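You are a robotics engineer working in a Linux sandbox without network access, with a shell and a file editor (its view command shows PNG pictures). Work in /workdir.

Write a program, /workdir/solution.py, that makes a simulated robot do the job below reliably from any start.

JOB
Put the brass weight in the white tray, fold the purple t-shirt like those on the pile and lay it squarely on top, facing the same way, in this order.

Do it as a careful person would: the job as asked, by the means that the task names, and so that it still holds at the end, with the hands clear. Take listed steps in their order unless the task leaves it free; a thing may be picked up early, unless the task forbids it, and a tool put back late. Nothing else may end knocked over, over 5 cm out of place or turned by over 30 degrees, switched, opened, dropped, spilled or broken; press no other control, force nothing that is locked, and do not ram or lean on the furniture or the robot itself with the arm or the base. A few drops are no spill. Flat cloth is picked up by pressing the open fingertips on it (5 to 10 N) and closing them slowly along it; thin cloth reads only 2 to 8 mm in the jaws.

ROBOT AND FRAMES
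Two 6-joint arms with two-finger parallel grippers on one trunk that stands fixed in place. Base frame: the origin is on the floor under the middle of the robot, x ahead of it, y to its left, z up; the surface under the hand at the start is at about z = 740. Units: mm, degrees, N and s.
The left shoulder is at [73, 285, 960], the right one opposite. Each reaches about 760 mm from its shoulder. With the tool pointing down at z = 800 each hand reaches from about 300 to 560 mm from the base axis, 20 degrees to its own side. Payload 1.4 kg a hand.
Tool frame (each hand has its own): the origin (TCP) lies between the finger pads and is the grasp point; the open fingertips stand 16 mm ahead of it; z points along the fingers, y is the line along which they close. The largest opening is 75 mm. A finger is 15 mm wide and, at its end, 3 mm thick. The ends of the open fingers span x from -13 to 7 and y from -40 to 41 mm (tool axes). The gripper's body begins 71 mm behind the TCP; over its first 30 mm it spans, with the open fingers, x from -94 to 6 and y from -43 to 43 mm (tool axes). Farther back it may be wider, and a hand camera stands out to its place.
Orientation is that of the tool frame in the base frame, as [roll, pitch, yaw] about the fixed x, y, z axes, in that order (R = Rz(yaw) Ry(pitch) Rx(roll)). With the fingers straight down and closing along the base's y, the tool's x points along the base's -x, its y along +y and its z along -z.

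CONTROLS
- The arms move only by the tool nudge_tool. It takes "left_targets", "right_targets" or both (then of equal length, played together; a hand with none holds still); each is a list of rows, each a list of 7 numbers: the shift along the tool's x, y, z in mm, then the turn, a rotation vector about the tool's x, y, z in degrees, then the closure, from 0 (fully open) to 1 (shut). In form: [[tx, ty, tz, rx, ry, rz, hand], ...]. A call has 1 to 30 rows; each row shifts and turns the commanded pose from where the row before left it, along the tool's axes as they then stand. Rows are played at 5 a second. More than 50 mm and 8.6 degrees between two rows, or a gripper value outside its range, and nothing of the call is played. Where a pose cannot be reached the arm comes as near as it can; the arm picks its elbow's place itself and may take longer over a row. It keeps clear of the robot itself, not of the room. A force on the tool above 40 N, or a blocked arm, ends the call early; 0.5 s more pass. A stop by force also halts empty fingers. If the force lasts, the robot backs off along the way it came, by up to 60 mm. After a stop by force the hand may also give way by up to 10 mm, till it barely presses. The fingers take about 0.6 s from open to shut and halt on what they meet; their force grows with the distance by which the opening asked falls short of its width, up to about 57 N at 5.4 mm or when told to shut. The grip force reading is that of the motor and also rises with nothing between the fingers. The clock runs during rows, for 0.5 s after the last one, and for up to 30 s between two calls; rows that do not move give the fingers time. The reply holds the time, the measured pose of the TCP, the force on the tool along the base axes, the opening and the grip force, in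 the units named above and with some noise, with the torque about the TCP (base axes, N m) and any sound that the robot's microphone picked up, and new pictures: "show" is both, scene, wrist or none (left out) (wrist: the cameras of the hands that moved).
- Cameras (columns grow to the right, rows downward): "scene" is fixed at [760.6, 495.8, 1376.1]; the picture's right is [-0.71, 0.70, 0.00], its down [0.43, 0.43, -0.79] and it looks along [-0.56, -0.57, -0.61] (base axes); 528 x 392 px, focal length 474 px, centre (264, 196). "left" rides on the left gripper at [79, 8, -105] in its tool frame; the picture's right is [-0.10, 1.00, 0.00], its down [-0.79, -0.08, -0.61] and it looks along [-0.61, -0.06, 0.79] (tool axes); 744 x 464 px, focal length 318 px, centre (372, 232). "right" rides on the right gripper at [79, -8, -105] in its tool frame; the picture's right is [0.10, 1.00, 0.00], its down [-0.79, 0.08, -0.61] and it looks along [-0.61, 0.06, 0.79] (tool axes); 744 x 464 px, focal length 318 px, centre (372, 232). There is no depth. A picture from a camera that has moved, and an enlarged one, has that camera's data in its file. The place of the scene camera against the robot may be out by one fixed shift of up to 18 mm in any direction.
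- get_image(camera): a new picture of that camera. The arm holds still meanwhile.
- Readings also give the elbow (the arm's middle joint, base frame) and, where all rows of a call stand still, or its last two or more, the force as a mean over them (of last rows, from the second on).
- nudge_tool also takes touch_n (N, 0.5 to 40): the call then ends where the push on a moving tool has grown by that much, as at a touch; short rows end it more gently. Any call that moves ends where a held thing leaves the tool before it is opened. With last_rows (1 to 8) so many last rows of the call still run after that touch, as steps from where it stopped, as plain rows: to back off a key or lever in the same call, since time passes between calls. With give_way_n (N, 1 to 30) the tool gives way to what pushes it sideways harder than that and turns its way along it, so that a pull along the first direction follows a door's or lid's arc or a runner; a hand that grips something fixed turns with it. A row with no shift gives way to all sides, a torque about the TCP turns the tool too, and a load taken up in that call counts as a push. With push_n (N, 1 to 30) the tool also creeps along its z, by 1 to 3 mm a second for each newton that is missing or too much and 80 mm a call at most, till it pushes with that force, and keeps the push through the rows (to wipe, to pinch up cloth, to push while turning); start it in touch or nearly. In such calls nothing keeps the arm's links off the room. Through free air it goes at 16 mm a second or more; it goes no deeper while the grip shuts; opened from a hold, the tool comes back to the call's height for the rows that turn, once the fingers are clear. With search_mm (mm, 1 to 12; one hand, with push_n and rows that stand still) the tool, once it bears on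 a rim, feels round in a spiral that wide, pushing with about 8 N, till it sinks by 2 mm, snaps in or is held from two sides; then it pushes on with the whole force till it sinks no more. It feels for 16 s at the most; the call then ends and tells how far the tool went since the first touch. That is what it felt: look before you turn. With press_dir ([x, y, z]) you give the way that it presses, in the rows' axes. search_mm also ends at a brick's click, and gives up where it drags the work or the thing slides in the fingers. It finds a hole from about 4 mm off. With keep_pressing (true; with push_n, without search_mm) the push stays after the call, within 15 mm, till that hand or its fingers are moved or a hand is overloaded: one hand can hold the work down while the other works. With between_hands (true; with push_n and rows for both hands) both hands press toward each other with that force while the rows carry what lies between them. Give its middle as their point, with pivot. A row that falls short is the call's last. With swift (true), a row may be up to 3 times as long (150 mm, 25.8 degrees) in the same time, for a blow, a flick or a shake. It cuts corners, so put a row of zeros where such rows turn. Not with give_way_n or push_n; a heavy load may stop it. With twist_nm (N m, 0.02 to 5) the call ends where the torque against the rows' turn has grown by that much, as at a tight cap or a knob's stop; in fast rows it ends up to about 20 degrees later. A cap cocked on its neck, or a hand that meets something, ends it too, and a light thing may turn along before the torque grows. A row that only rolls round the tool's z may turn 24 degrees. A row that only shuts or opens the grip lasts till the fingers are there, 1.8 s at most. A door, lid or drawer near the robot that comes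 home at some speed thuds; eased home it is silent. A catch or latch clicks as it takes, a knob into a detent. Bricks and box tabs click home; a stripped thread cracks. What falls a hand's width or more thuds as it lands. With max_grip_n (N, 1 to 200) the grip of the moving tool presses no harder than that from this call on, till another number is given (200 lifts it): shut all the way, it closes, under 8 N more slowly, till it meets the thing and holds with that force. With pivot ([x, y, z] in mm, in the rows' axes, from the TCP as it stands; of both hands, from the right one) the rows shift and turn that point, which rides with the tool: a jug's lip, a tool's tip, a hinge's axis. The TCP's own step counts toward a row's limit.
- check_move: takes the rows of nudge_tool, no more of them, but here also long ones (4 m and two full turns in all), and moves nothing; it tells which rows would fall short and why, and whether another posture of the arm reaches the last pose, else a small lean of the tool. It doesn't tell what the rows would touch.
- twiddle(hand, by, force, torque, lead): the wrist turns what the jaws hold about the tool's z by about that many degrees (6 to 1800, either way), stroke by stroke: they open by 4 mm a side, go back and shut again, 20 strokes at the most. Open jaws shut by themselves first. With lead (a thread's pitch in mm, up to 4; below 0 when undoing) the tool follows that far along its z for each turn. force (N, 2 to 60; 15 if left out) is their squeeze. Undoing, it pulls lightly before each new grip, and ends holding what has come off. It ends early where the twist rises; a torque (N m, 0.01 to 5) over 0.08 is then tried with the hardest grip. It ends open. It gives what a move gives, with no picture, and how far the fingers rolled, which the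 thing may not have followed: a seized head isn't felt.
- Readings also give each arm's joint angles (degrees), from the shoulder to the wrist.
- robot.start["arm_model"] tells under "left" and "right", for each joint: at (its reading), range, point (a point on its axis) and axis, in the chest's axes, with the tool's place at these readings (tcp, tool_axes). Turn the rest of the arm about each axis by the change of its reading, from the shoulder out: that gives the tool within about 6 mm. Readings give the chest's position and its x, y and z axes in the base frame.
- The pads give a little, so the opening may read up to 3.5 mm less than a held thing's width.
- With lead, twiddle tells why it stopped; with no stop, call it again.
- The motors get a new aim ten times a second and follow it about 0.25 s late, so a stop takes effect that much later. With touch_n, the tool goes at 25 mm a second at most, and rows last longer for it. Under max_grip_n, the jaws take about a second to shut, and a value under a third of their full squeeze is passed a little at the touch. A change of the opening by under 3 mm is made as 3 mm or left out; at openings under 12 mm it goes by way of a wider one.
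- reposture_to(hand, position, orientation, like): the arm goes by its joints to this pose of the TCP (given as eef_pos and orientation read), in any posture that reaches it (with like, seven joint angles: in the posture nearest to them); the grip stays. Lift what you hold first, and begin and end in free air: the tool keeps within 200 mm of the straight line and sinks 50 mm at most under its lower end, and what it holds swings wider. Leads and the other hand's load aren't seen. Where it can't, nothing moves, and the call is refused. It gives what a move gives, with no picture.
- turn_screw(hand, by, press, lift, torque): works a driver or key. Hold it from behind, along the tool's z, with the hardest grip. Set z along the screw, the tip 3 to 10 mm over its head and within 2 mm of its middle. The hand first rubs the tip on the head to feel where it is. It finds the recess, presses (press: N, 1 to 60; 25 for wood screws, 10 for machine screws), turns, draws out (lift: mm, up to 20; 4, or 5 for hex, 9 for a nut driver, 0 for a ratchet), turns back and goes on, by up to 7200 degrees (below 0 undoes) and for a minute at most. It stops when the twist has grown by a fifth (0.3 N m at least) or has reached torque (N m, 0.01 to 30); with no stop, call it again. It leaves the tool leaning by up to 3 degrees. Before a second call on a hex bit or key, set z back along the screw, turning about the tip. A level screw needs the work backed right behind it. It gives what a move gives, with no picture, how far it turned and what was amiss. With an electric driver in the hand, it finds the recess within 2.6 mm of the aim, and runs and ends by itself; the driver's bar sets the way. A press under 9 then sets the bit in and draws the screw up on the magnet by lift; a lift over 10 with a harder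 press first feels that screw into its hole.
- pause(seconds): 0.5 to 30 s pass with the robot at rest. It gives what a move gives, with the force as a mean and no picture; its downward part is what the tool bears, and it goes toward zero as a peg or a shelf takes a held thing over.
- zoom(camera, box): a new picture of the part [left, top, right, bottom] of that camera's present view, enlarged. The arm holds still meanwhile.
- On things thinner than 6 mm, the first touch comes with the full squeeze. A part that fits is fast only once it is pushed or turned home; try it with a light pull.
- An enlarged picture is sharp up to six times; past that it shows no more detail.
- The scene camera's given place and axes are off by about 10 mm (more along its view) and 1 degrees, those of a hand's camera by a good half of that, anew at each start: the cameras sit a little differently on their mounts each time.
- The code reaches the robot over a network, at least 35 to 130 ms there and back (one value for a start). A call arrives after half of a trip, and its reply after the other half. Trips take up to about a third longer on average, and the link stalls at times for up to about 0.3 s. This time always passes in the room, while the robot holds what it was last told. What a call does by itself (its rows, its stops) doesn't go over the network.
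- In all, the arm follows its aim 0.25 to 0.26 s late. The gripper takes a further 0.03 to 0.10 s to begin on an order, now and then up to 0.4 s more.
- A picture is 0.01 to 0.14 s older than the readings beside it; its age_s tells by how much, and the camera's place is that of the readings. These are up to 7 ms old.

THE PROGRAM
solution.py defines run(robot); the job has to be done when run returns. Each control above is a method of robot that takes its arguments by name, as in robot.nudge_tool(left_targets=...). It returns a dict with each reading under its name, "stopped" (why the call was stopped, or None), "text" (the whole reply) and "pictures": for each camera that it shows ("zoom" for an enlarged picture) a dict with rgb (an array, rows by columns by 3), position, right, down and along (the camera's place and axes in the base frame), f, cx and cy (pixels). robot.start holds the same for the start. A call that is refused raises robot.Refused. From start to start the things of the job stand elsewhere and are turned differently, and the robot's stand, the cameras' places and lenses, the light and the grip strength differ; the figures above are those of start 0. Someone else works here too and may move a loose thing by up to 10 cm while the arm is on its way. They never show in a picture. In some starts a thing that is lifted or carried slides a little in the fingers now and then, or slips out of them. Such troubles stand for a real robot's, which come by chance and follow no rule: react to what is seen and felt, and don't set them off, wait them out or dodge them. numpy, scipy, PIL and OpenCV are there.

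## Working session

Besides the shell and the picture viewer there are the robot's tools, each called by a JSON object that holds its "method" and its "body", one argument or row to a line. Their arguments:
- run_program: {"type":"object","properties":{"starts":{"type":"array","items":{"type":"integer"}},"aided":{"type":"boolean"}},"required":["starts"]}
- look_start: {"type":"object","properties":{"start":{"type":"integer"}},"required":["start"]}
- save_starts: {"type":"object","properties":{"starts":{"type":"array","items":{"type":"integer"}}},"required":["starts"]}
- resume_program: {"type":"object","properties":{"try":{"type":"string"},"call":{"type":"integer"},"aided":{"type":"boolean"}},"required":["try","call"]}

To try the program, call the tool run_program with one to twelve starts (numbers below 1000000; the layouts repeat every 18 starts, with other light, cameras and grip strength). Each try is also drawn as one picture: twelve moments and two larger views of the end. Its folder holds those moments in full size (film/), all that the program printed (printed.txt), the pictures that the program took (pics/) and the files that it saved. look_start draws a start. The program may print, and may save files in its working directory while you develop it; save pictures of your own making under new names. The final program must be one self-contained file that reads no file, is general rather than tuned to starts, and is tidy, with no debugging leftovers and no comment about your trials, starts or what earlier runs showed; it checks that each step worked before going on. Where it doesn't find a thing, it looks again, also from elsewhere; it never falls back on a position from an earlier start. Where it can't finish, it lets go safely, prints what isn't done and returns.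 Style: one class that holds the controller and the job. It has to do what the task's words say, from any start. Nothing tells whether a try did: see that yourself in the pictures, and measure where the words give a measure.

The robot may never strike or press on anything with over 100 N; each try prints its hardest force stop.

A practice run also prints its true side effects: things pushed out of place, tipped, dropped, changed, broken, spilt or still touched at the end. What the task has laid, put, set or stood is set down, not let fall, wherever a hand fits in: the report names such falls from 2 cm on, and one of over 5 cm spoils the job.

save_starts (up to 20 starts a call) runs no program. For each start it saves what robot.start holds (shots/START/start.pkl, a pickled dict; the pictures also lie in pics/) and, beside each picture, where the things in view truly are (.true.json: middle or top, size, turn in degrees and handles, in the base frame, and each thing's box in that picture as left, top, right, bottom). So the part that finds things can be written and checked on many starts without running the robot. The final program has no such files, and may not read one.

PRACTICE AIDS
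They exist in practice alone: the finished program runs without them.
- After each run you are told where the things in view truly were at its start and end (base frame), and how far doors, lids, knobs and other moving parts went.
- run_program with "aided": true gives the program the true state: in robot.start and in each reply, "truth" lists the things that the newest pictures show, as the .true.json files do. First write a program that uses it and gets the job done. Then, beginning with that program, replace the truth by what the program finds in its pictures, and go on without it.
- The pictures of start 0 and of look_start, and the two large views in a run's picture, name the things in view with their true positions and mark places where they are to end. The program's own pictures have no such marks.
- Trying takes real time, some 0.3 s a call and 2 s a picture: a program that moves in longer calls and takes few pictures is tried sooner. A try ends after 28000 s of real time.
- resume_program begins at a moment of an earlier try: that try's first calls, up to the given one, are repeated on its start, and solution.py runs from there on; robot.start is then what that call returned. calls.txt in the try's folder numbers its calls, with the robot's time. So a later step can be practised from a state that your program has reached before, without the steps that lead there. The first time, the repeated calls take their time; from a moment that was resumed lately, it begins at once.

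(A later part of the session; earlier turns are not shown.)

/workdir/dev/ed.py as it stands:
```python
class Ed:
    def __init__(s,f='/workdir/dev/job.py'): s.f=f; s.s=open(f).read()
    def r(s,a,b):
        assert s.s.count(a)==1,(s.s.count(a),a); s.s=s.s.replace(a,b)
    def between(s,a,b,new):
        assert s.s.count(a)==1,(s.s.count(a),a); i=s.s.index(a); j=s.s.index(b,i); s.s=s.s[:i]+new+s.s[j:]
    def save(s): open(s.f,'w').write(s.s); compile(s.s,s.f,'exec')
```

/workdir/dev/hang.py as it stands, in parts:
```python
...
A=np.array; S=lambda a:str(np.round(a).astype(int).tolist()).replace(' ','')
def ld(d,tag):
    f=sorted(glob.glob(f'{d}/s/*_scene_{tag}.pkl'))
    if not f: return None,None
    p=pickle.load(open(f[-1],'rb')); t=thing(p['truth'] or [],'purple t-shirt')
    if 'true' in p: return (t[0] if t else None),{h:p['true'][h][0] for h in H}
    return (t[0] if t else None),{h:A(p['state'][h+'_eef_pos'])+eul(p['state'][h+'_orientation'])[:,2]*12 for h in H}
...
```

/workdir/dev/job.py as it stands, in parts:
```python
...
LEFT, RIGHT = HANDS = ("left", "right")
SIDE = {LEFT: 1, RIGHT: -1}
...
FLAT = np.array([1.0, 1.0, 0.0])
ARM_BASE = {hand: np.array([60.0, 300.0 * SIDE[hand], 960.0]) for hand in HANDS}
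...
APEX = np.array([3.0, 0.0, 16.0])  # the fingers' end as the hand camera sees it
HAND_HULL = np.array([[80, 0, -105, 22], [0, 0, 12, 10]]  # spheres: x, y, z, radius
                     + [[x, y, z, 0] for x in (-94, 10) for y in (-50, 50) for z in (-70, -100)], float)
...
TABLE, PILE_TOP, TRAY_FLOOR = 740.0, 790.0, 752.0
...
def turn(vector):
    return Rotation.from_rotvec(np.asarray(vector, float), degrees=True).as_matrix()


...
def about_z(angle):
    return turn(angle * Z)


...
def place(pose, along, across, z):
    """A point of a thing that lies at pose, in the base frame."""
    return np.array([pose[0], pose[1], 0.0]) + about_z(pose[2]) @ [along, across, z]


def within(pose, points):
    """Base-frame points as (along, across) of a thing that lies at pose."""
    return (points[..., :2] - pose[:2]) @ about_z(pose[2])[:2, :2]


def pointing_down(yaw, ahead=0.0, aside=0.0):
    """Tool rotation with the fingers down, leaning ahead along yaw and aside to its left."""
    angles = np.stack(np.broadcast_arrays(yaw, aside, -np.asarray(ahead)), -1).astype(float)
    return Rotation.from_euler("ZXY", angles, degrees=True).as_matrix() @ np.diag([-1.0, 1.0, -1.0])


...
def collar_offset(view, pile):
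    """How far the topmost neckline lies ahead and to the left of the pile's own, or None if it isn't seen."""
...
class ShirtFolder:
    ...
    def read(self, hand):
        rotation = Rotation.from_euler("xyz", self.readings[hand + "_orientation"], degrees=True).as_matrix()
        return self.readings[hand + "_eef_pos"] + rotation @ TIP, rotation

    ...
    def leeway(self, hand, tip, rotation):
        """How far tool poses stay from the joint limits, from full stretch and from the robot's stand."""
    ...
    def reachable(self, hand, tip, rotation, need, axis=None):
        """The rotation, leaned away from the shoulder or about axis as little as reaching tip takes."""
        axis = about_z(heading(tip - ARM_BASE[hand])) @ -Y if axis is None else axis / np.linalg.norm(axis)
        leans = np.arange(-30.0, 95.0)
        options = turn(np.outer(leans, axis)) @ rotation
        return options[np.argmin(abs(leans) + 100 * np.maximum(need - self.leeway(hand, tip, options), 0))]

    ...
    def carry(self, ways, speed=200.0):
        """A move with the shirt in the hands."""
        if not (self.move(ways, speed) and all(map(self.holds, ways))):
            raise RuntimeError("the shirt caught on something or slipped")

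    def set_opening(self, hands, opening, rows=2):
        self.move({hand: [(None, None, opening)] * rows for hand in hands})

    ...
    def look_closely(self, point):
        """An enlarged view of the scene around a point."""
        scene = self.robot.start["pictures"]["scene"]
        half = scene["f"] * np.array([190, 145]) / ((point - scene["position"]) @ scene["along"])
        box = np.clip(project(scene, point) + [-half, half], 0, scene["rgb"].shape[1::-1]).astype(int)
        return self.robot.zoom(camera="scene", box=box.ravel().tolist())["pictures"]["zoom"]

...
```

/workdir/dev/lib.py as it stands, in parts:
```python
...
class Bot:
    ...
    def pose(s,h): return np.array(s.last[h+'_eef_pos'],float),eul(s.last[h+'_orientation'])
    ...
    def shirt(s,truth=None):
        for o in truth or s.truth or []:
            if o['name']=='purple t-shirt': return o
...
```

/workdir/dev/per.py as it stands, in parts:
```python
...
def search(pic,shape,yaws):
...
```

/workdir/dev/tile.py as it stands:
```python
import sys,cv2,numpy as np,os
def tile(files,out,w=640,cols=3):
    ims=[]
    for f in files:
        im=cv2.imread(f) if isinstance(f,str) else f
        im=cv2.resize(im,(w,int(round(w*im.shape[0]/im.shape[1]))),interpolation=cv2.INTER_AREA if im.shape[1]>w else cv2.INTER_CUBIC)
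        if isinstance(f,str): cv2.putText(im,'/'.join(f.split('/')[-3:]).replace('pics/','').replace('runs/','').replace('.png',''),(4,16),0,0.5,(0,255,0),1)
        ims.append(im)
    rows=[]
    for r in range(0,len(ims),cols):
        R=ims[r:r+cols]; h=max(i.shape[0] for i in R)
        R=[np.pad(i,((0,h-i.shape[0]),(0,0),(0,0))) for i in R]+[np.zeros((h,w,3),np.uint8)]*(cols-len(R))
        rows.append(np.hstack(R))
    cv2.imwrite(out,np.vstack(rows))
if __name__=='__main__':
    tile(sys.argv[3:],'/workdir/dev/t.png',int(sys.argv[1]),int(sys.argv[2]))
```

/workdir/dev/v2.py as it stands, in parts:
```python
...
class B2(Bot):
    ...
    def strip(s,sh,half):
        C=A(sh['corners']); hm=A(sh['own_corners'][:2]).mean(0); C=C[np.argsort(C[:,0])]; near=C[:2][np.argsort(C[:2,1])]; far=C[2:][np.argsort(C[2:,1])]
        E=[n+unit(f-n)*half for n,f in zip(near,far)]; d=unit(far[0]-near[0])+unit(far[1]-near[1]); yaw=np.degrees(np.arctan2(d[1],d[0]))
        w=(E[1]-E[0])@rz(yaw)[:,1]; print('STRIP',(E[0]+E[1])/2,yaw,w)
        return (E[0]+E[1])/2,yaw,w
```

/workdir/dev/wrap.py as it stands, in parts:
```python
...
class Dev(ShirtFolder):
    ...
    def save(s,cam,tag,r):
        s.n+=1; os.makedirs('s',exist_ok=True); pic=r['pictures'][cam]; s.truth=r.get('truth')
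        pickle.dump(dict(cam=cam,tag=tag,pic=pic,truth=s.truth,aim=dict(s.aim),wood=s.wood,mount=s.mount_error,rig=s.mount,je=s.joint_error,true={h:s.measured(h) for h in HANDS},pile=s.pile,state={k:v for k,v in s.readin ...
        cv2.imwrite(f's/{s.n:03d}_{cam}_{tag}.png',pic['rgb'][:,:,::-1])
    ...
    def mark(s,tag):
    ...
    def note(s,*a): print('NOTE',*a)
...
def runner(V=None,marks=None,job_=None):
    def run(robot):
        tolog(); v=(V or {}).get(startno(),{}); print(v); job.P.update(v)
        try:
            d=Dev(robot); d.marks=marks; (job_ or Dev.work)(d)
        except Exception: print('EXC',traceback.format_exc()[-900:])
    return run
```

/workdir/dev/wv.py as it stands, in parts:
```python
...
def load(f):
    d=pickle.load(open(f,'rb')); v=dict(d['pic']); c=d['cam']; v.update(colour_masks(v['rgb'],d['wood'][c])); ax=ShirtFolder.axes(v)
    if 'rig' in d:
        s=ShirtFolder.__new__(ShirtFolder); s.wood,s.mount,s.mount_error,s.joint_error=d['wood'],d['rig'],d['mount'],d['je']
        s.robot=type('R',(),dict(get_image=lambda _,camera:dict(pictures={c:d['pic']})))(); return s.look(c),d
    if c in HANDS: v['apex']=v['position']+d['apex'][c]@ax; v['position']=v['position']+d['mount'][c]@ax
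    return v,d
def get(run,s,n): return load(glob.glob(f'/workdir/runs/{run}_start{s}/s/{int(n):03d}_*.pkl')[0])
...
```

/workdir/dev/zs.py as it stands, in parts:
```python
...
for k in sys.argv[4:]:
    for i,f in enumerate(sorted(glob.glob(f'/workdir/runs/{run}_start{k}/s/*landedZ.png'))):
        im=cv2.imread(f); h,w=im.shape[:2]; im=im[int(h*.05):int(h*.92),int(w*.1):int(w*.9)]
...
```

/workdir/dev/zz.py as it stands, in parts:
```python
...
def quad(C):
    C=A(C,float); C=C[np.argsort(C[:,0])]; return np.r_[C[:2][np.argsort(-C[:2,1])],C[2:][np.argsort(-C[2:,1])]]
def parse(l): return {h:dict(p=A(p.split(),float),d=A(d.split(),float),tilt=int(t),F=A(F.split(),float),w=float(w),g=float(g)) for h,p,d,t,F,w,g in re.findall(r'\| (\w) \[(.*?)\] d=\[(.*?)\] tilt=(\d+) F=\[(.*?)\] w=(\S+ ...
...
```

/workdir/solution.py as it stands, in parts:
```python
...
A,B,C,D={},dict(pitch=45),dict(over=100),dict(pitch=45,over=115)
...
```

View /workdir/dev/t.png

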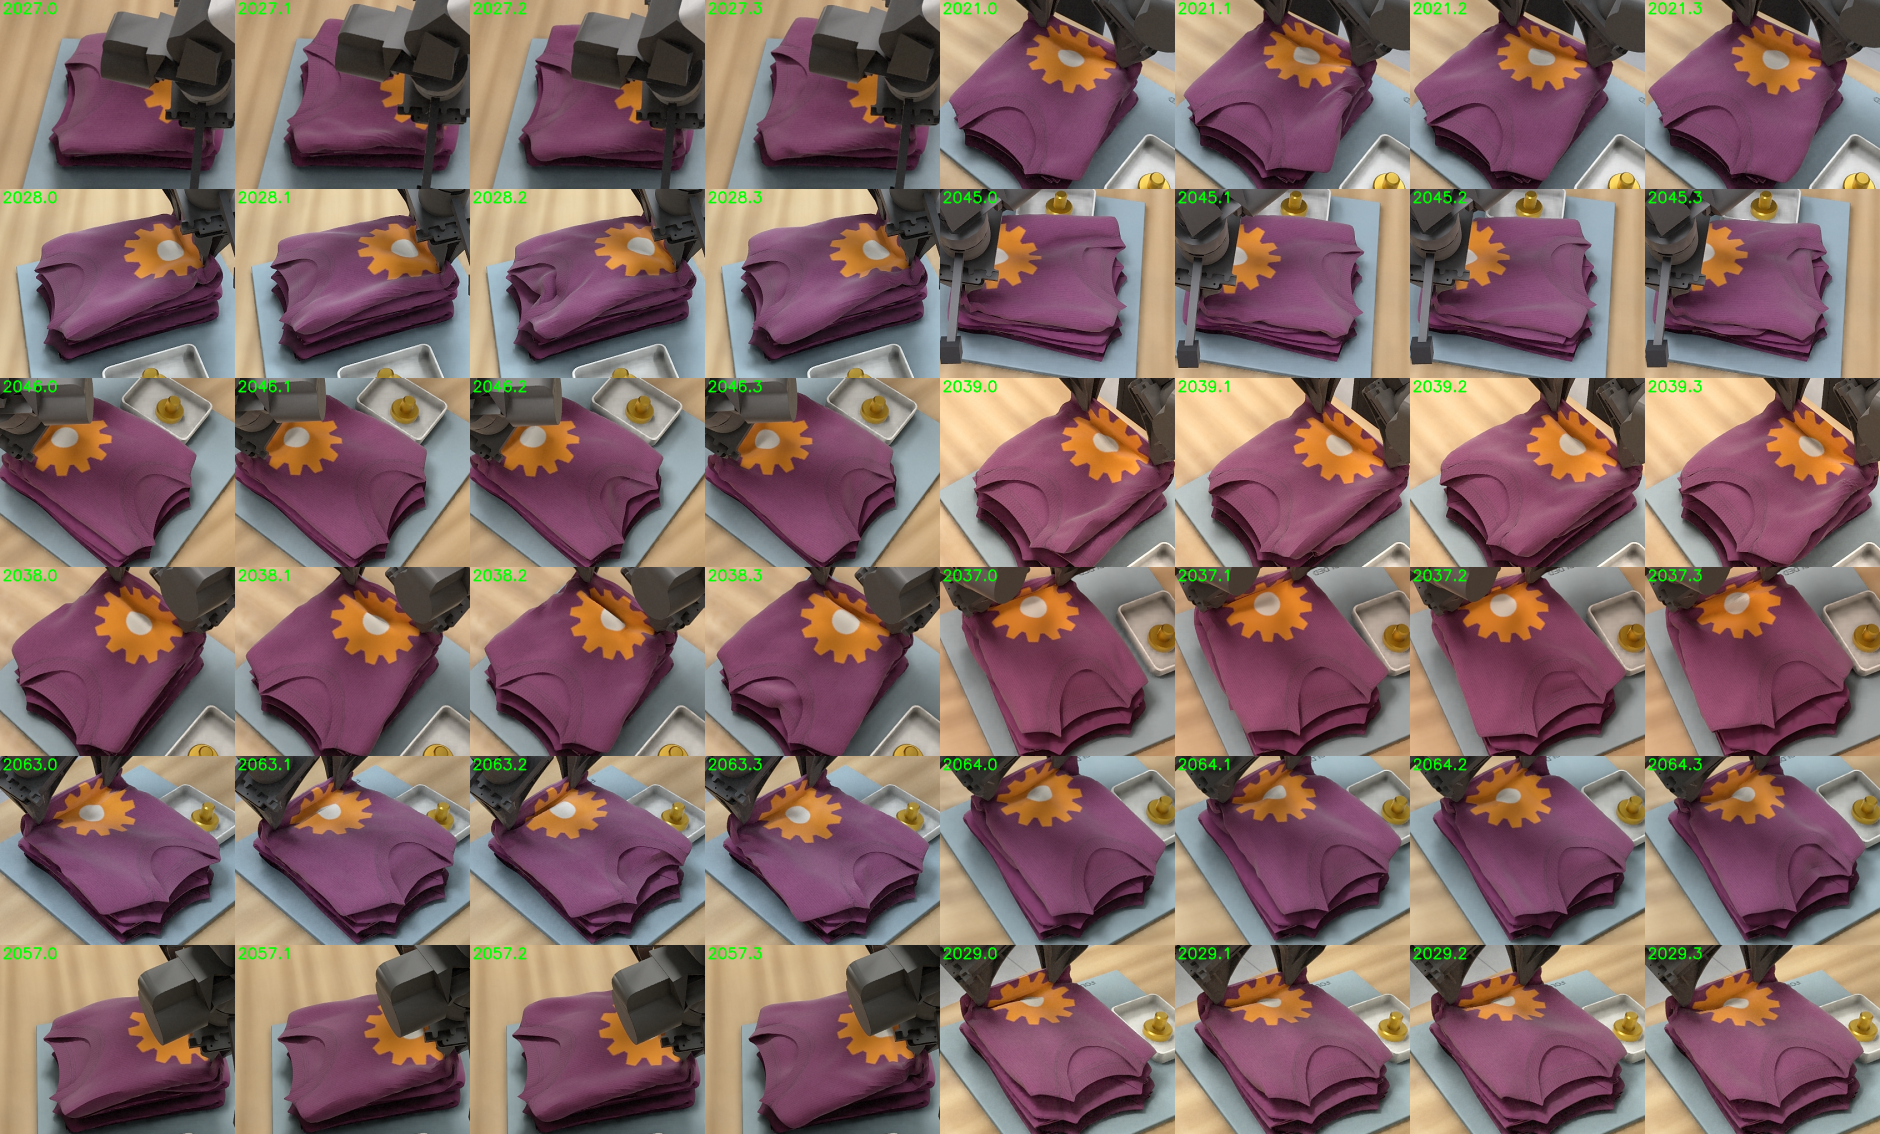

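```bash
cd /workdir; grep -h "ENDED" -B3 -A3 runs/029_start2037/log.txt | cut -c1-220; for k in 2021 2039 2057 2027 2045 2063; do grep -h "NOTE joints" runs/029_start$k/log.txt; done; cat > dev/sv.py <<'E'
import sys,glob,json; sys.path.insert(0,'/workdir/dev')
from wv import *
ims=[]
for a in sys.argv[3:]:
    run,k=a.split(':'); d=f'/workdir/runs/{run}_start{k}'
    best=None
    for f in sorted(glob.glob(d+'/pics/*right.json')):
        j=json.load(open(f)); j=j.get('camera',j)
        if j['position'][2]>1040: best=f,j
    f,j=best; im=cv2.imread(f[:-4]+'png'); im=(255*(im/255.)**.7).astype(np.uint8)[:380,170:680]
    im=np.ascontiguousarray(im); cv2.putText(im,a,(4,24),0,.9,(0,255,0),2); ims.append(im)
tile(ims,'/workdir/dev/t.png',int(sys.argv[1]),int(sys.argv[2]))
E
cat runs/028_start2021/pics/*right.json | head -c 400; python dev/sv.py 400 4 028:2021 028:2027 029:2039 029:2063 027:23 029:2057 029:2021 029:2028
```

```text
grasp_weight t=22 n=4 gap=143 | l [ 289 -176  776] d=[ 3 -2 12] tilt=16 F=[0 0 2] w=59.7 g=0
grasp_weight t=24 n=2 gap=143 | l [ 288 -174  772] d=[2 0 7] tilt=15 F=[0 3 2] w=17.0 g=54
carry_weight t=25 n=14 gap=148 | l [ 315 -124  842] d=[-177 -320   -3] tilt=15 F=[ 1 -1  0] w=0.0 g=40
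ENDED stopped in row 5 (left hand): the held thing left the tool; the commanded pose is now the measured one []
rise         t=27 n=2 gap=180 | l [ 315 -124  874] d=[ 0  0 -6] tilt=15 F=[-4  5 -3] w=59.9 g=0
  look 20 left
  look 21 left
NOTE joints 8 [ 0.4 -2.8  3.5 -3.7  2.   1.8] [ 0.7  4.4 -6.2  7.2  2.  -1. ]
NOTE joints 8 [ 0.4 -1.8  1.9 -1.9  1.8  3. ] [ 0.6  3.8 -5.5  6.7  1.4 -0.6]
NOTE joints 8 [ 0.3 -2.7  3.4 -3.6  1.6  2. ] [ 0.3  3.5 -5.   6.1  0.8 -1.2]
NOTE joints 8 [-0.1 -1.5  1.8 -2.  -1.3 -3.9] [-0.6  0.9 -1.5  2.  -0.1  2. ]
NOTE joints 8 [ 0.1 -1.6  1.8 -2.  -0.9 -4.9] [ 0.   0.7 -1.3  1.6  0.4  1.1]
NOTE joints 8 [-0.1 -1.4  1.9 -1.9 -1.4 -5.1] [-0.3  1.2 -2.   2.3  0.6  1.6]
{"position": [177.8, -101.4, 1117.4], "right": [-0.0976, 0.9951, 0.0155], "down": [0.7846, 0.0674, 0.6162], "along": [0.6122, 0.0724, -0.7874], "f": 318.5, "cx": 372.0, "cy": 232.0, "age_s": 0.021}{"position": [177.9, -101.4, 1114.8], "right": [-0.0965, 0.9951, 0.0183], "down": [0.7823, 0.0645, 0.6195], "along": [0.6154, 0.0741, -0.7848], "f": 318.5, "cx": 372.0, "cy": 232.0, "age_s": 0.027}{"posi
```

View /workdir/dev/t.png

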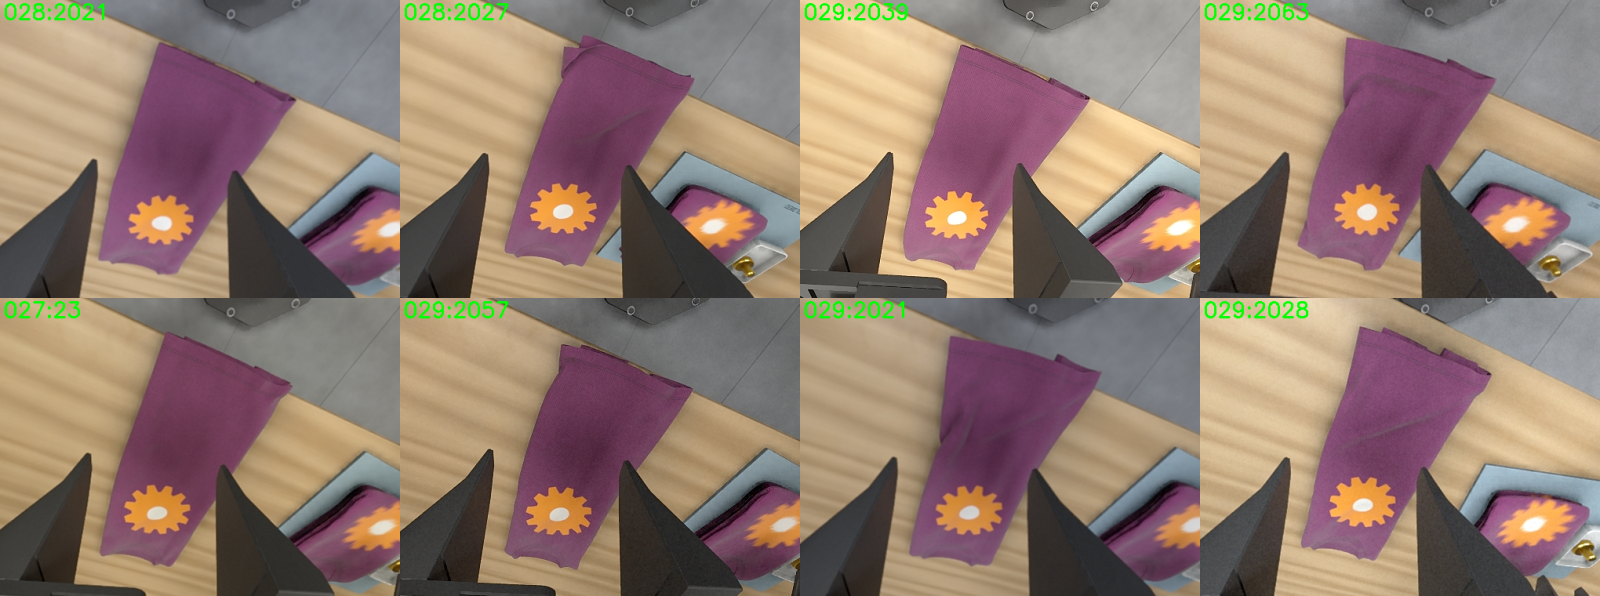

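```bash
cd /workdir/dev; cat > way.py <<'E'
from wv import *
L={0:(248,388,68,2),1:(198,403,163,13),2:(248,373,79,2),3:(298,505,27,4),4:(348,499,71,-6),5:(348,476,228,-3),6:(248,464,62,4),7:(198,344,147,2),8:(248,435,159,-6),9:(248,373,72,1),10:(298,424,98,-6),11:(348,517,121,-1),12:(298,509,180,13),13:(298,445,177,-5),14:(248,453,62,9),15:(298,429,34,6),16:(248,377,57,-9),17:(248,379,147,-9)}
s=ShirtFolder.__new__(ShirtFolder); s.joint_error={h:np.zeros(6) for h in HANDS}; s.holds=lambda h:False
for k,(xh,*p) in L.items():
    p=np.array(p,float); pile=np.r_[place(p,-340,0,0)[:2],p[2]]
    pe=min(place(pile,a,-128,0)[1] for a in (226,455)); strip=np.array([np.clip(xh-50,260,305),min(pe,-45)-90,0])
    ways=[next(w for w in range(-100,400,5) if s.leeway(LEFT,place(strip,215-w,65,728),pointing_down(-90,l))>10) for l in (22,26,29,32,36)]
    lean=[next((l for l in range(0,80) if s.leeway(LEFT,place(strip,215-w,60,728),pointing_down(-89,l))>12),99) for w in (0,strip[0]-260,min(ways[0],strip[0]-205))]
    cam=place(strip,205,60,740)+pointing_down(-89,32)@(HAND_HULL[0,:3]-APEX)
    print(k,strip[:2],'edge',round(pe),'way',ways,'max',strip[0]-205,'lean',lean,'cam',within(p,cam),round(cam[2]))
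E
python way.py; cd ..; for d in runs/027_start* runs/029_start*; do echo $d $(grep -c "^slide" $d/log.txt) $(grep "^pinch" $d/log.txt | tail -1 | grep -o "[lr] \[[^]]*\] d=[^t]*tilt=[0-9]*" | sed 's/d=.*tilt/tilt/' | tr '\n' ' '); done
```

```text
0 [ 260.  -153.9] edge -64 way [15, 0, -10, -20, -35] max 55.0 lean [27, 27, 23] cam [ 73.6 -35.1] 802
1 [ 260 -135] edge 13 way [0, -15, -25, -35, -45] max 55 lean [23, 23, 23] cam [  33.8 -119.3] 802
2 [ 260.  -142.9] edge -53 way [5, -10, -20, -30, -40] max 55.0 lean [25, 25, 23] cam [ 88.6 -35.6] 802
3 [ 260.  -198.6] edge -109 way [55, 35, 25, 15, 0] max 55.0 lean [37, 37, 24] cam [-44.7 -33.2] 802
4 [ 298.  -158.3] edge -68 way [55, 40, 30, 20, 5] max 93.0 lean [39, 28, 23] cam [  5.9 -39.5] 802
5 [ 298 -135] edge 94 way [35, 25, 15, 5, -5] max 93 lean [35, 23, 24] cam [  33.8 -172.1] 802
6 [ 260.  -163.6] edge -74 way [20, 5, -5, -15, -25] max 55.0 lean [29, 29, 24] cam [ -3.8 -36.1] 802
7 [ 260 -135] edge 15 way [0, -15, -25, -35, -45] max 55 lean [23, 23, 23] cam [115.4 -96.7] 802
8 [ 260 -135] edge 20 way [0, -15, -25, -35, -45] max 55 lean [23, 23, 23] cam [  38.5 -101.1] 802
9 [ 260. -148.] edge -58 way [10, -5, -15, -25, -35] max 55.0 lean [26, 26, 23] cam [ 89.2 -32.1] 802
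10 [ 260 -135] edge -41 way [0, -15, -25, -35, -45] max 55 lean [23, 23, 23] cam [ 43.1 -39.3] 802
11 [ 298 -135] edge -9 way [35, 25, 15, 5, -5] max 93 lean [35, 23, 24] cam [-15.1 -66.9] 802
12 [ 260 -135] edge 30 way [0, -15, -25, -35, -45] max 55 lean [23, 23, 23] cam [ -73.3 -112. ] 802
13 [ 260 -135] edge 39 way [0, -15, -25, -35, -45] max 55 lean [23, 23, 23] cam [  28.4 -120.6] 802
14 [ 260.  -172.3] edge -82 way [30, 15, 0, -10, -20] max 55.0 lean [31, 31, 23] cam [  2.6 -45.8] 802
15 [ 260.  -195.2] edge -105 way [50, 35, 20, 10, -5] max 55.0 lean [36, 36, 24] cam [ 29.4 -43.1] 802
16 [ 260.  -177.4] edge -87 way [35, 20, 5, -5, -20] max 55.0 lean [32, 32, 23] cam [ 91.7 -31. ] 802
17 [ 260 -135] edge 3 way [0, -15, -25, -35, -45] max 55 lean [23, 23, 23] cam [ 97.2 -78.4] 802
runs/027_start18 0 l [ 481 -100 755] tilt=30 r [ 489 -202 750] tilt=33
runs/027_start20 0 l [486 -92 752] tilt=30 r [ 496 -196 752] tilt=34
runs/027_start21 10 l [ 442 -137 754] tilt=30 r [ 445 -236 753] tilt=35
runs/027_start22 10 l [ 476 -115 754] tilt=30 r [ 483 -207 750] tilt=33
runs/027_start23 5 l [508 -80 757] tilt=33 r [ 505 -188 747] tilt=33
runs/027_start24 6 l [ 471 -105 755] tilt=32 r [ 480 -211 752] tilt=34
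runs/027_start25 0 l [489 -86 756] tilt=29 r [ 495 -203 749] tilt=33
runs/027_start27 0 l [ 490 -101 758] tilt=30 r [ 496 -201 751] tilt=33
runs/027_start29 5 l [488 -78 755] tilt=25 r [ 497 -188 749] tilt=33
runs/027_start32 5 l [ 454 -122 756] tilt=29 r [ 464 -216 753] tilt=34
runs/027_start33 5 l [ 445 -143 753] tilt=30 r [ 448 -245 753] tilt=34
runs/027_start34 5 l [ 448 -122 751] tilt=26 r [ 456 -214 752] tilt=34
runs/029_start2021 5 l [497 -81 760] tilt=30 r [ 500 -179 745] tilt=33
runs/029_start2027 5 l [503 -72 756] tilt=28 r [ 508 -171 751] tilt=34
runs/029_start2028 0 l [481 -87 752] tilt=26 r [ 495 -180 754] tilt=34
runs/029_start2029 0 l [495 -81 753] tilt=28 r [ 506 -181 752] tilt=34
runs/029_start2037 10 l [ 445 -122 753] tilt=29 r [ 452 -222 754] tilt=35
runs/029_start2038 10 l [ 468 -111 758] tilt=29 r [ 470 -211 749] tilt=33
runs/029_start2039 5 l [522 -80 757] tilt=34 r [ 518 -184 747] tilt=33
runs/029_start2045 5 l [493 -85 757] tilt=27 r [ 499 -178 750] tilt=33
runs/029_start2046 0 l [473 -86 751] tilt=27 r [ 487 -175 753] tilt=34
runs/029_start2057 5 l [513 -83 759] tilt=33 r [ 512 -188 747] tilt=33
runs/029_start2063 5 l [500 -84 755] tilt=28 r [ 502 -187 749] tilt=33
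runs/029_start2064 0 l [480 -93 752] tilt=27 r [ 487 -187 752] tilt=34
```

```bash
cd /workdir; grep -n "^pinch\|^fold_sides\|^take_fold\|^press" runs/029_start2039/log.txt | head -20 | cut -c1-210; cat dev/zz.py
```

```text
46:pinch        t=38 n=4 gap=206 | l [ 375 -116  796] d=[ 1 -3 11] tilt=13 F=[-1  0  2] w=33.7 g=0
48:press        t=41 n=10 gap=210 | l [ 380 -119  755] d=[ 1 -6 24] tilt=13 F=[-2  2  6] w=33.7 g=0
50:pinch        t=44 n=6 gap=221 | l [ 384 -123  755] d=[  5 -10  24] tilt=15 F=[-4  3  7] w=2.9 g=54
51:take_fold_line t=47 n=8 gap=213 | l [246 -53 826] d=[ 1  0 -4] tilt=49 F=[ 3 -4 -2] w=2.8 g=54 | r [ 448 -383  932] d=[-2 -3  2] tilt=10 F=[-6  1 -2] w=14.6 g=0
53:take_fold_line t=50 n=10 gap=112 | r [605 -57 838] d=[4 1 8] tilt=30 F=[-10  -4  -2] w=14.6 g=0
55:pinch        t=51 n=4 gap=93 | r [619 -43 797] d=[ 4  2 12] tilt=34 F=[4 1 0] w=33.5 g=0
57:press        t=54 n=12 gap=94 | r [581 -48 748] d=[ 6  2 17] tilt=34 F=[-2 -2  4] w=33.5 g=0
59:press        t=58 n=12 gap=99 | r [586 -46 748] d=[ 6  4 17] tilt=34 F=[-2 -1  3] w=33.5 g=0
61:press        t=61 n=12 gap=103 | r [582 -50 748] d=[ 5  5 17] tilt=34 F=[-1 -1  3] w=33.5 g=0
63:pinch        t=63 n=6 gap=103 | r [583 -50 748] d=[ 7  6 17] tilt=35 F=[-3 -2  4] w=2.8 g=54
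64:fold_sides   t=64 n=3 gap=111 | l [244 -49 851] d=[-1  4 -9] tilt=49 F=[-1  0 -3] w=2.8 g=54 | r [574 -55 831] d=[ -3   0 -10] tilt=32 F=[-1  0 -2] w=2.8 g=54
65:fold_sides   t=67 n=10 gap=107 | l [ 338  -54 1067] d=[18  2 -2] tilt=60 F=[ 2  1 -2] w=2.8 g=54 | r [ 712  -39 1099] d=[-11  10  -2] tilt=80 F=[-10  -2  -2] w=2.7 g=54
66:fold_sides   t=70 n=10 gap=124 | l [ 335 -222  891] d=[15  6  4] tilt=72 F=[0 3 1] w=2.7 g=54 | r [ 711 -249  912] d=[-12   5  -8] tilt=54 F=[-12   1  -1] w=2.7 g=54
67:fold_sides   t=73 n=11 gap=92 | l [337 -65 766] d=[18 -9 10] tilt=38 F=[1 1 1] w=2.7 g=54 | r [714 -48 783] d=[-9  2 -3] tilt=56 F=[2 1 0] w=2.7 g=54
68:fold_sides   t=74 n=1 gap=92 | l [328 -59 762] d=[ 8 -3  6] tilt=36 F=[0 0 1] w=29.7 g=0 | r [719 -46 789] d=[-4  3  3] tilt=58 F=[-4 -1  2] w=29.7 g=0
69:fold_sides   t=75 n=2 gap=106 | l [323 -29 826] d=[ 3 -3  0] tilt=36 F=[ 3 -3 -1] w=29.7 g=0 | r [720 -44 834] d=[ -3  -5 -22] tilt=57 F=[-5 -2 -2] w=29.7 g=0
72:press        t=82 n=10 gap=236 | r [ 399 -128  746] d=[ 4  2 15] tilt=1 F=[0 0 7] w=74.8 g=0
86:pinch        t=95 n=14 gap=(17, 'ha', 'ha') | l [502 -67 792] d=[3 0 7] tilt=30 F=[ 1 -1  2] w=69.6 g=0 | r [ 506 -187  792] d=[3 2 7] tilt=32 F=[ 0 -1  1] w=69.7 g=0
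92:press        t=98 n=10 gap=(17, 'ha', 'ha') | l [511 -73 757] d=[ 6 -7 26] tilt=32 F=[0 0 6] w=69.6 g=0 | r [ 510 -186  747] d=[ 5  3 16] tilt=32 F=[-1  0  5] w=69.6 g=0
98:press        t=101 n=12 gap=(18, 'ha', 'ha') | l [515 -73 757] d=[ 4 -7 26] tilt=32 F=[-2  2  5] w=69.6 g=0 | r [ 511 -186  747] d=[ 3  3 16] tilt=32 F=[-3  0  5] w=69.6 g=0
import sys,glob,re; sys.path.insert(0,'/workdir/dev')
from hang import *
def quad(C):
    C=A(C,float); C=C[np.argsort(C[:,0])]; return np.r_[C[:2][np.argsort(-C[:2,1])],C[2:][np.argsort(-C[2:,1])]]
def parse(l): return {h:dict(p=A(p.split(),float),d=A(d.split(),float),tilt=int(t),F=A(F.split(),float),w=float(w),g=float(g)) for h,p,d,t,F,w,g in re.findall(r'\| (\w) \[(.*?)\] d=\[(.*?)\] tilt=(\d+) F=\[(.*?)\] w=(\S+) g=(\S+)',l)}
if __name__=='__main__':
 rows=[]
 for run in sys.argv[1].split(','):
  for d in glob.glob(f'/workdir/runs/{run}_start*'):
    k=int(d.split('start')[-1]); L=open(d+'/log.txt').read().split('\n'); s,_=ld(d,'strip')
    if not s: continue
    pin=[parse(l) for l in L if l.startswith('pinch') and re.search('g=[1-9]',l)]; fs=[parse(l) for l in L if l.startswith('fold_sides')]
    l=[p['l'] for p in pin if list(p)==['l']][0]; r=[p['r'] for p in pin if list(p)==['r']][0]; b=[p for p in pin if len(p)==2]
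    Q=quad(s['corners']); o=A(s['own_corners']); rev=fs[2]
    rows.append((k%18,run,k,f"L z {l['p'][2]:.0f} t{l['tilt']} w{l['w']} lag {rev['l']['d'][2]:.0f} hemW {Q[0,1]-Q[1,1]:.0f} flaps {Q[0,1]-o[0,1]:.0f} {o[1,1]-Q[1,1]:.0f} | R z {r['p'][2]:.0f} t{r['tilt']} w{r['w']} lag {rev['r']['d'][2]:.0f} shW {Q[2,1]-Q[3,1]:.0f} = {Q[2,1]-s['neck'][1]:.0f}+{s['neck'][1]-Q[3,1]:.0f} sleeves {Q[2,1]-o[3,1]:.0f} {o[2,1]-Q[3,1]:.0f} | half z",[int(b[0][h]['p'][2]) for h in 'lr'] if b else ''))
 for r in sorted(rows): print(*r)
```

```bash
cd /workdir; cat > dev/z2.py <<'E'
from zz import *
rows=[];lab=[]
for run in sys.argv[1].split(','):
  for d in glob.glob(f'/workdir/runs/{run}_start*'):
    k=int(d.split('start')[-1]); L=open(d+'/log.txt').read().split('\n'); s,_=ld(d,'strip')
    if not s: continue
    pin=[parse(l) for l in L if l.startswith('pinch') and re.search('g=[1-9]',l)]; fs=[parse(l) for l in L if l.startswith('fold_sides')]
    l=[p['l'] for p in pin if list(p)==['l']][0]; r=[p['r'] for p in pin if list(p)==['r']][0]
    Q=quad(s['corners']); dd=Q[2]+Q[3]-Q[0]-Q[1]; yaw=np.degrees(np.arctan2(dd[1],dd[0])); g=lambda p:((A(p)-s['neck'])@rz(yaw))[...,1]
    q=g(Q); o=g(s['own_corners']); rev=fs[2]; sl=sum(x.startswith('slide') for x in L)
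    rows.append([k%18,q[2],-q[3],q[0]-q[1],q[0]-o[0],o[1]-q[1],l['p'][2],r['p'][2],rev['l']['p'][2],rev['r']['p'][2],rev['l']['d'][2],rev['r']['d'][2],rev['r']['tilt'],rev['r']['p'][0]-rev['l']['p'][0],rev['r']['d'][0]-rev['l']['d'][0],sl]); lab.append(f'{run}:{k}')
R=A(rows,float); N='L shL shR hemW flapL flapR zL zR revL revR lagL lagR tiltR span tens slide'.split()
np.set_printoptions(precision=2,suppress=True,linewidth=220)
print(N); print(R.mean(0).round()); print(R.std(0).round(1)); C=np.corrcoef(R.T)
for i in(2,3,5): print(N[i],C[i])
for i in np.argsort(R[:,0],kind='stable'): print(lab[i].ljust(9),*[f'{int(x):4d}' for x in R[i]])
E
cd dev; python z2.py 024,025,027,029
```

```text
['L', 'shL', 'shR', 'hemW', 'flapL', 'flapR', 'zL', 'zR', 'revL', 'revR', 'lagL', 'lagR', 'tiltR', 'span', 'tens', 'slide']
[  8.  85.  84. 180.  63.  59. 756. 750. 890. 914.   3.  -5.  49. 378. -23.   3.]
[4.8 4.3 8.2 8.7 5.4 7.  2.5 2.4 3.1 3.9 1.5 2.1 4.1 3.5 3.1 3.5]
shR [-0.11 -0.37  1.    0.18  0.24 -0.15  0.27 -0.17  0.04  0.22  0.    0.32 -0.16 -0.07  0.23  0.1 ]
hemW [-0.07 -0.04  0.18  1.   -0.22 -0.39  0.13 -0.23  0.21  0.02  0.13 -0.1   0.13 -0.26 -0.13 -0.04]
flapR [-0.02 -0.06 -0.15 -0.39 -0.08  1.    0.22  0.19 -0.11 -0.12  0.    0.13  0.04  0.15  0.13  0.26]
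024:0        0   83   87  178   67   61  756  745  886  908    4   -5   45  374  -23    0
027:18       0   71   99  200   65   48  757  746  890  912    3   -5   46  372  -25    0
025:1        1   87   79  186   58   45  755  750  892  916    2   -5   47  377  -23    0
024:2        2   83   89  170   68   64  754  750  884  908    2   -4   46  378  -21    0
027:20       2   86   87  181   67   55  753  751  891  917    4   -3   46  379  -20    0
024:3        3   82   80  173   65   51  757  753  883  910    1   -1   46  384  -18    6
025:3        3   87   78  172   66   59  757  753  891  916    1   -4   46  382  -17   10
027:21       3   72   91  181   65   71  759  753  890  912    3   -4   46  382  -16   10
029:2037     3   76   91  181   64   61  757  754  891  914    4   -6   45  383  -18   10
024:4        4   84   89  197   67   57  757  748  886  911    4   -5   53  376  -24    4
025:4        4   86   88  171   46   64  756  748  893  917    3   -4   52  379  -22   10
027:22       4   86   85  164   57   64  756  749  891  916    4   -6   51  371  -23   10
029:2038     4   87   89  172   63   56  761  748  890  916    3   -6   51  377  -24   10
024:5        5   89   77  182   53   63  755  750  888  904    6   -9   55  377  -28    2
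025:5        5   87   71  194   52   58  757  749  896  911    6   -9   55  374  -26    5
027:23       5   88   72  179   56   67  755  748  891  915    4   -5   54  371  -29    5
029:2021     5   89   87  192   58   54  757  746  892  916    5   -6   55  374  -26    5
029:2039     5   89   54  182   60   60  755  748  891  912    4   -8   54  376  -27    5
029:2057     5   86   78  178   58   62  757  749  893  913    6   -8   55  379  -30    5
025:6        6   91   85  178   58   66  756  751  893  918    3   -4   46  376  -24    0
027:24       6   79   90  177   66   69  760  752  891  916    4   -3   46  381  -20    6
025:7        7   83   89  187   58   47  755  747  894  916    4   -6   47  378  -23    0
027:25       7   88   89  177   70   49  755  747  890  917    3   -6   47  380  -22    0
025:8        8   86   80  180   65   59  753  750  893  918    3   -4   47  374  -24    0
027:27       9   84   79  177   64   60  759  750  888  912    1   -8   47  379  -22    0
025:10      10   90   88  173   70   58  757  746  892  918    2   -6   47  374  -24    0
024:11      11   79   70  180   65   59  758  750  885  904    3   -9   56  376  -24    2
025:11      11   84   80  182   66   59  759  749  894  918    4   -7   58  380  -23    5
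027:29      11   87   88  183   52   58  756  750  892  911    5   -9   56  374  -26    5
029:2027    11   86   90  168   66   64  759  749  893  918    6   -5   56  373  -26    5
029:2063    11   79  107  196   67   45  757  748  891  914    4   -4   56  374  -24    5
029:2045    11   87   87  178   62   59  759  750  893  914    6   -6   57  379  -22    5
025:12      12   87   80  184   54   50  752  752  895  916    5   -7   47  376  -26    0
029:2046    12   85   84  185   66   59  753  754  891  918    4   -5   47  380  -22    0
029:2028    12   85   80  175   68   59  754  754  888  919    1    0   47  379  -21    0
029:2064    12   83   80  167   66   60  754  753  891  915    4   -5   48  385  -21    0
025:13      13   87   79  181   62   57  751  751  893  920    3   -4   48  382  -23    0
029:2029    13   86   83  167   70   60  752  752  891  918    4   -4   48  380  -23    0
024:14      14   78   80  175   62   70  754  753  883  907    1   -5   46  380  -20    0
027:32      14   89   87  198   61   44  757  752  890  919    3   -5   46  375  -21    5
025:15      15   91   80  193   57   56  752  753  891  917    1   -5   47  382  -17    5
027:33      15   85   88  180   63   68  755  754  888  916    1   -3   47  383  -19    5
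024:16      16   84   80  179   65   62  755  752  885  914    3   -1   47  381  -19    2
027:34      16   87   84  183   61   65  755  750  892  916    5   -5   46  376  -21    5
024:17      17   82   77  163   67   45  748  753  886  908    4   -9   47  378  -24    0
```

```bash
cd /workdir; python dev/ev.py 027,029 se | grep -o "top [0-9]*" | paste - - | tr '\n' ';'; python - <<'E'
import pickle,glob
T=pickle.load(open(glob.glob('/workdir/runs/027_start24/s/*_end.pkl')[0],'rb'))['truth']
for o in T: print(o)
E
ls dev
```

```text
top 765	top 828;top 768	top 823;top 766	top 829;top 762	top 827;top 764	top 826;top 763	top 828;top 765	top 829;top 764	top 826;top 763	top 827;top 763	top 826;top 762	top 827;top 767	top 825;top 767	top 825;top 761	top 824;top 765	top 827;top 764	top 824;top 764	top 824;top 762	top 830;top 763	top 825;top 765	top 828;top 765	top 830;top 766	top 825;top 767	top 824;top 765	top 827;{'name': 'brass weight', 'centre': [467.0, 234.0, 769.0], 'size': [40.0, 40.0, 34.0], 'yaw': 160.0, 'tilt': 0, 'foot_top_z': [752.0, 786.0]}
{'name': 'white tray', 'top': [461.0, 235.0, 752.0], 'size': [74.0, 98.0], 'yaw': 93.0}
{'name': 'purple t-shirt', 'centre': [442.0, 62.0, 804.0], 'corners': [[345.0, 138.0, 814.0], [350.0, -32.0, 811.0], [557.0, -21.0, 800.0], [549.0, 152.0, 807.0]], 'top_z': 828.0, 'own_corners': [[516.0, 73.0, 799.0], [520.0, 57.0, 800.0], [504.0, 61.0, 804.0], [502.0, 8.0, 812.0]], 'lies_open': 0.27, 'neck': [554.0, 66.0, 791.0]}
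{'name': 'folded purple t-shirt', 'centre': [465.0, 62.0, 779.0], 'size': [189.0, 229.0, 21.0], 'yaw': -86.0, 'tilt': 0, 'foot_top_z': [769.0, 790.0]}
{'name': 'folded purple t-shirt', 'centre': [477.0, 69.0, 758.0], 'size': [189.0, 229.0, 21.0], 'yaw': -88.0, 'tilt': 0, 'foot_top_z': [746.0, 770.0]}
{'name': 'shirt pile board', 'centre': [459.0, 117.0, 744.0], 'size': [340.0, 280.0, 8.0], 'yaw': -87.0, 'tilt': 0, 'foot_top_z': [740.0, 748.0]}
{'name': 'white tray', 'centre': [461.0, 235.0, 759.0], 'size': [85.0, 110.0, 22.0], 'yaw': -87.0, 'tilt': 0, 'foot_top_z': [748.0, 770.0]}
__pycache__
blank.png
cal
cal1.py
cal2.py
calx.py
caly.py
calz.py
cog.py
col.py
collar.py
crop.py
ed.py
endv.py
ev.py
exp.py
far.py
fin.py
final.py
fw.py
hang.py
job.py
job_v19.py
job_v24.py
job_v27.py
job_v28.py
lat.py
lay.py
lib.py
m_left.png
m_right.png
m_scene.png
mk.py
mont.py
moved.py
per.py
probe2.py
probe3.py
probe_an.py
pt.py
rl.py
seq.py
seq2.py
seq3.py
seq4.py
skew.py
slip.py
sv.py
t.png
t1.py
t2.py
t3.py
t4.py
t5.py
t6.py
t7.py
tile.py
tl.sh
top.py
tv.py
v2.py
vis.py
way.py
wrap.py
wt.py
wv.py
x29.py
z2.py
zs.py
zz.py
```

```bash
cd /workdir/dev; python - <<'E'
from ed import Ed
e=Ed()
e.r("np.clip(shirt[0] - 50, 260, 305)","np.clip(shirt[0] - 78, 260, 305)")
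e.between('''        def pair(pose, *stages''','''        self.set_opening(HANDS, 30, 1)
        back''','''        hover = place(pile, 142, 0, PILE_TOP + 215)
        over = 142 - np.clip(np.linalg.norm(hover - half_span * Y - ARM_BASE[RIGHT]) - 722, 0, 35)
        # To reach far, the hands pitch about the fold where they can, since turning them would bend it.
        pitch = np.clip((np.linalg.norm(hover * FLAT) - 520) / 7, 0, 25)

        def pair(pose, *stages, twist=0.0):
            """Waypoints as (along pose, height). Leaning inward keeps the hanging sides tucked in."""
            ways = {hand: [] for hand in HANDS}
            facing = about_z(pose[2] + twist)
            for (along, z), hand in product(stages, HANDS):
                tip = place(pose, along, 0, z) + half_span * SIDE[hand] * facing[:, 1]
                lean = turn(-pitch * (along > 0) * Y) @ turn(-SIDE[hand] * 20 * (z > PILE_TOP + 60) * X)
                rotation = facing @ lean @ rotations[hand]
                toward = np.cross(rotation[:, 2], tip - ARM_BASE[hand] + 120 * Z)
                ways[hand].append((tip, self.reachable(hand, tip, rotation, 6, toward)))
            return ways

        def lay(end, twist):
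            """Let the hanging shirt come to rest over the pile's far edge, then draw it back and down."""
            self.carry(pair(pile, (over - 15, PILE_TOP + 255), *[(over, PILE_TOP + 215)] * 6, twist=twist), 160)
            self.mark('over')  #DEV
            self.carry(pair(pile, (100, PILE_TOP + 185), (-10, PILE_TOP + 110), (end, PILE_TOP + 26), twist=twist), 120)
            self.mark('landed')  #DEV
            self.note('collar', None if seen_pile is None else collar_offset(self.zoomed, seen_pile), round(end), round(twist, 1))  #DEV

        self.carry(pair(middle, (0, TABLE + 120), (0, TABLE + 296)), 150)
        end, twist = -106, -2
        lay(end, twist)
        if seen_pile is not None:
            offset = collar_offset(self.look_closely(place(seen_pile, 370, 0, PILE_TOP)), seen_pile)
            if offset is not None and abs(offset).max() >= 13:
                self.carry(pair(pile, (-10, PILE_TOP + 115), (90, PILE_TOP + 200)), 120)
                lay(end - np.clip(offset[0] / 2, -8, 10), twist - np.clip(offset[1] / 5, -7, 5))
''')
e.save()
e=Ed('/workdir/dev/wrap.py'); e.r("s.save('scene',tag+'Z',r)","s.save('scene',tag+'Z',r); s.zoomed=r['pictures']['zoom']"); e.save()
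E
cat > ../solution.py <<'E'
import sys; sys.path.insert(0,'/workdir/dev')
from wrap import runner
run=runner({},marks=('strip','closed','over','landed','end'))
E
```

```text
(no output)
```

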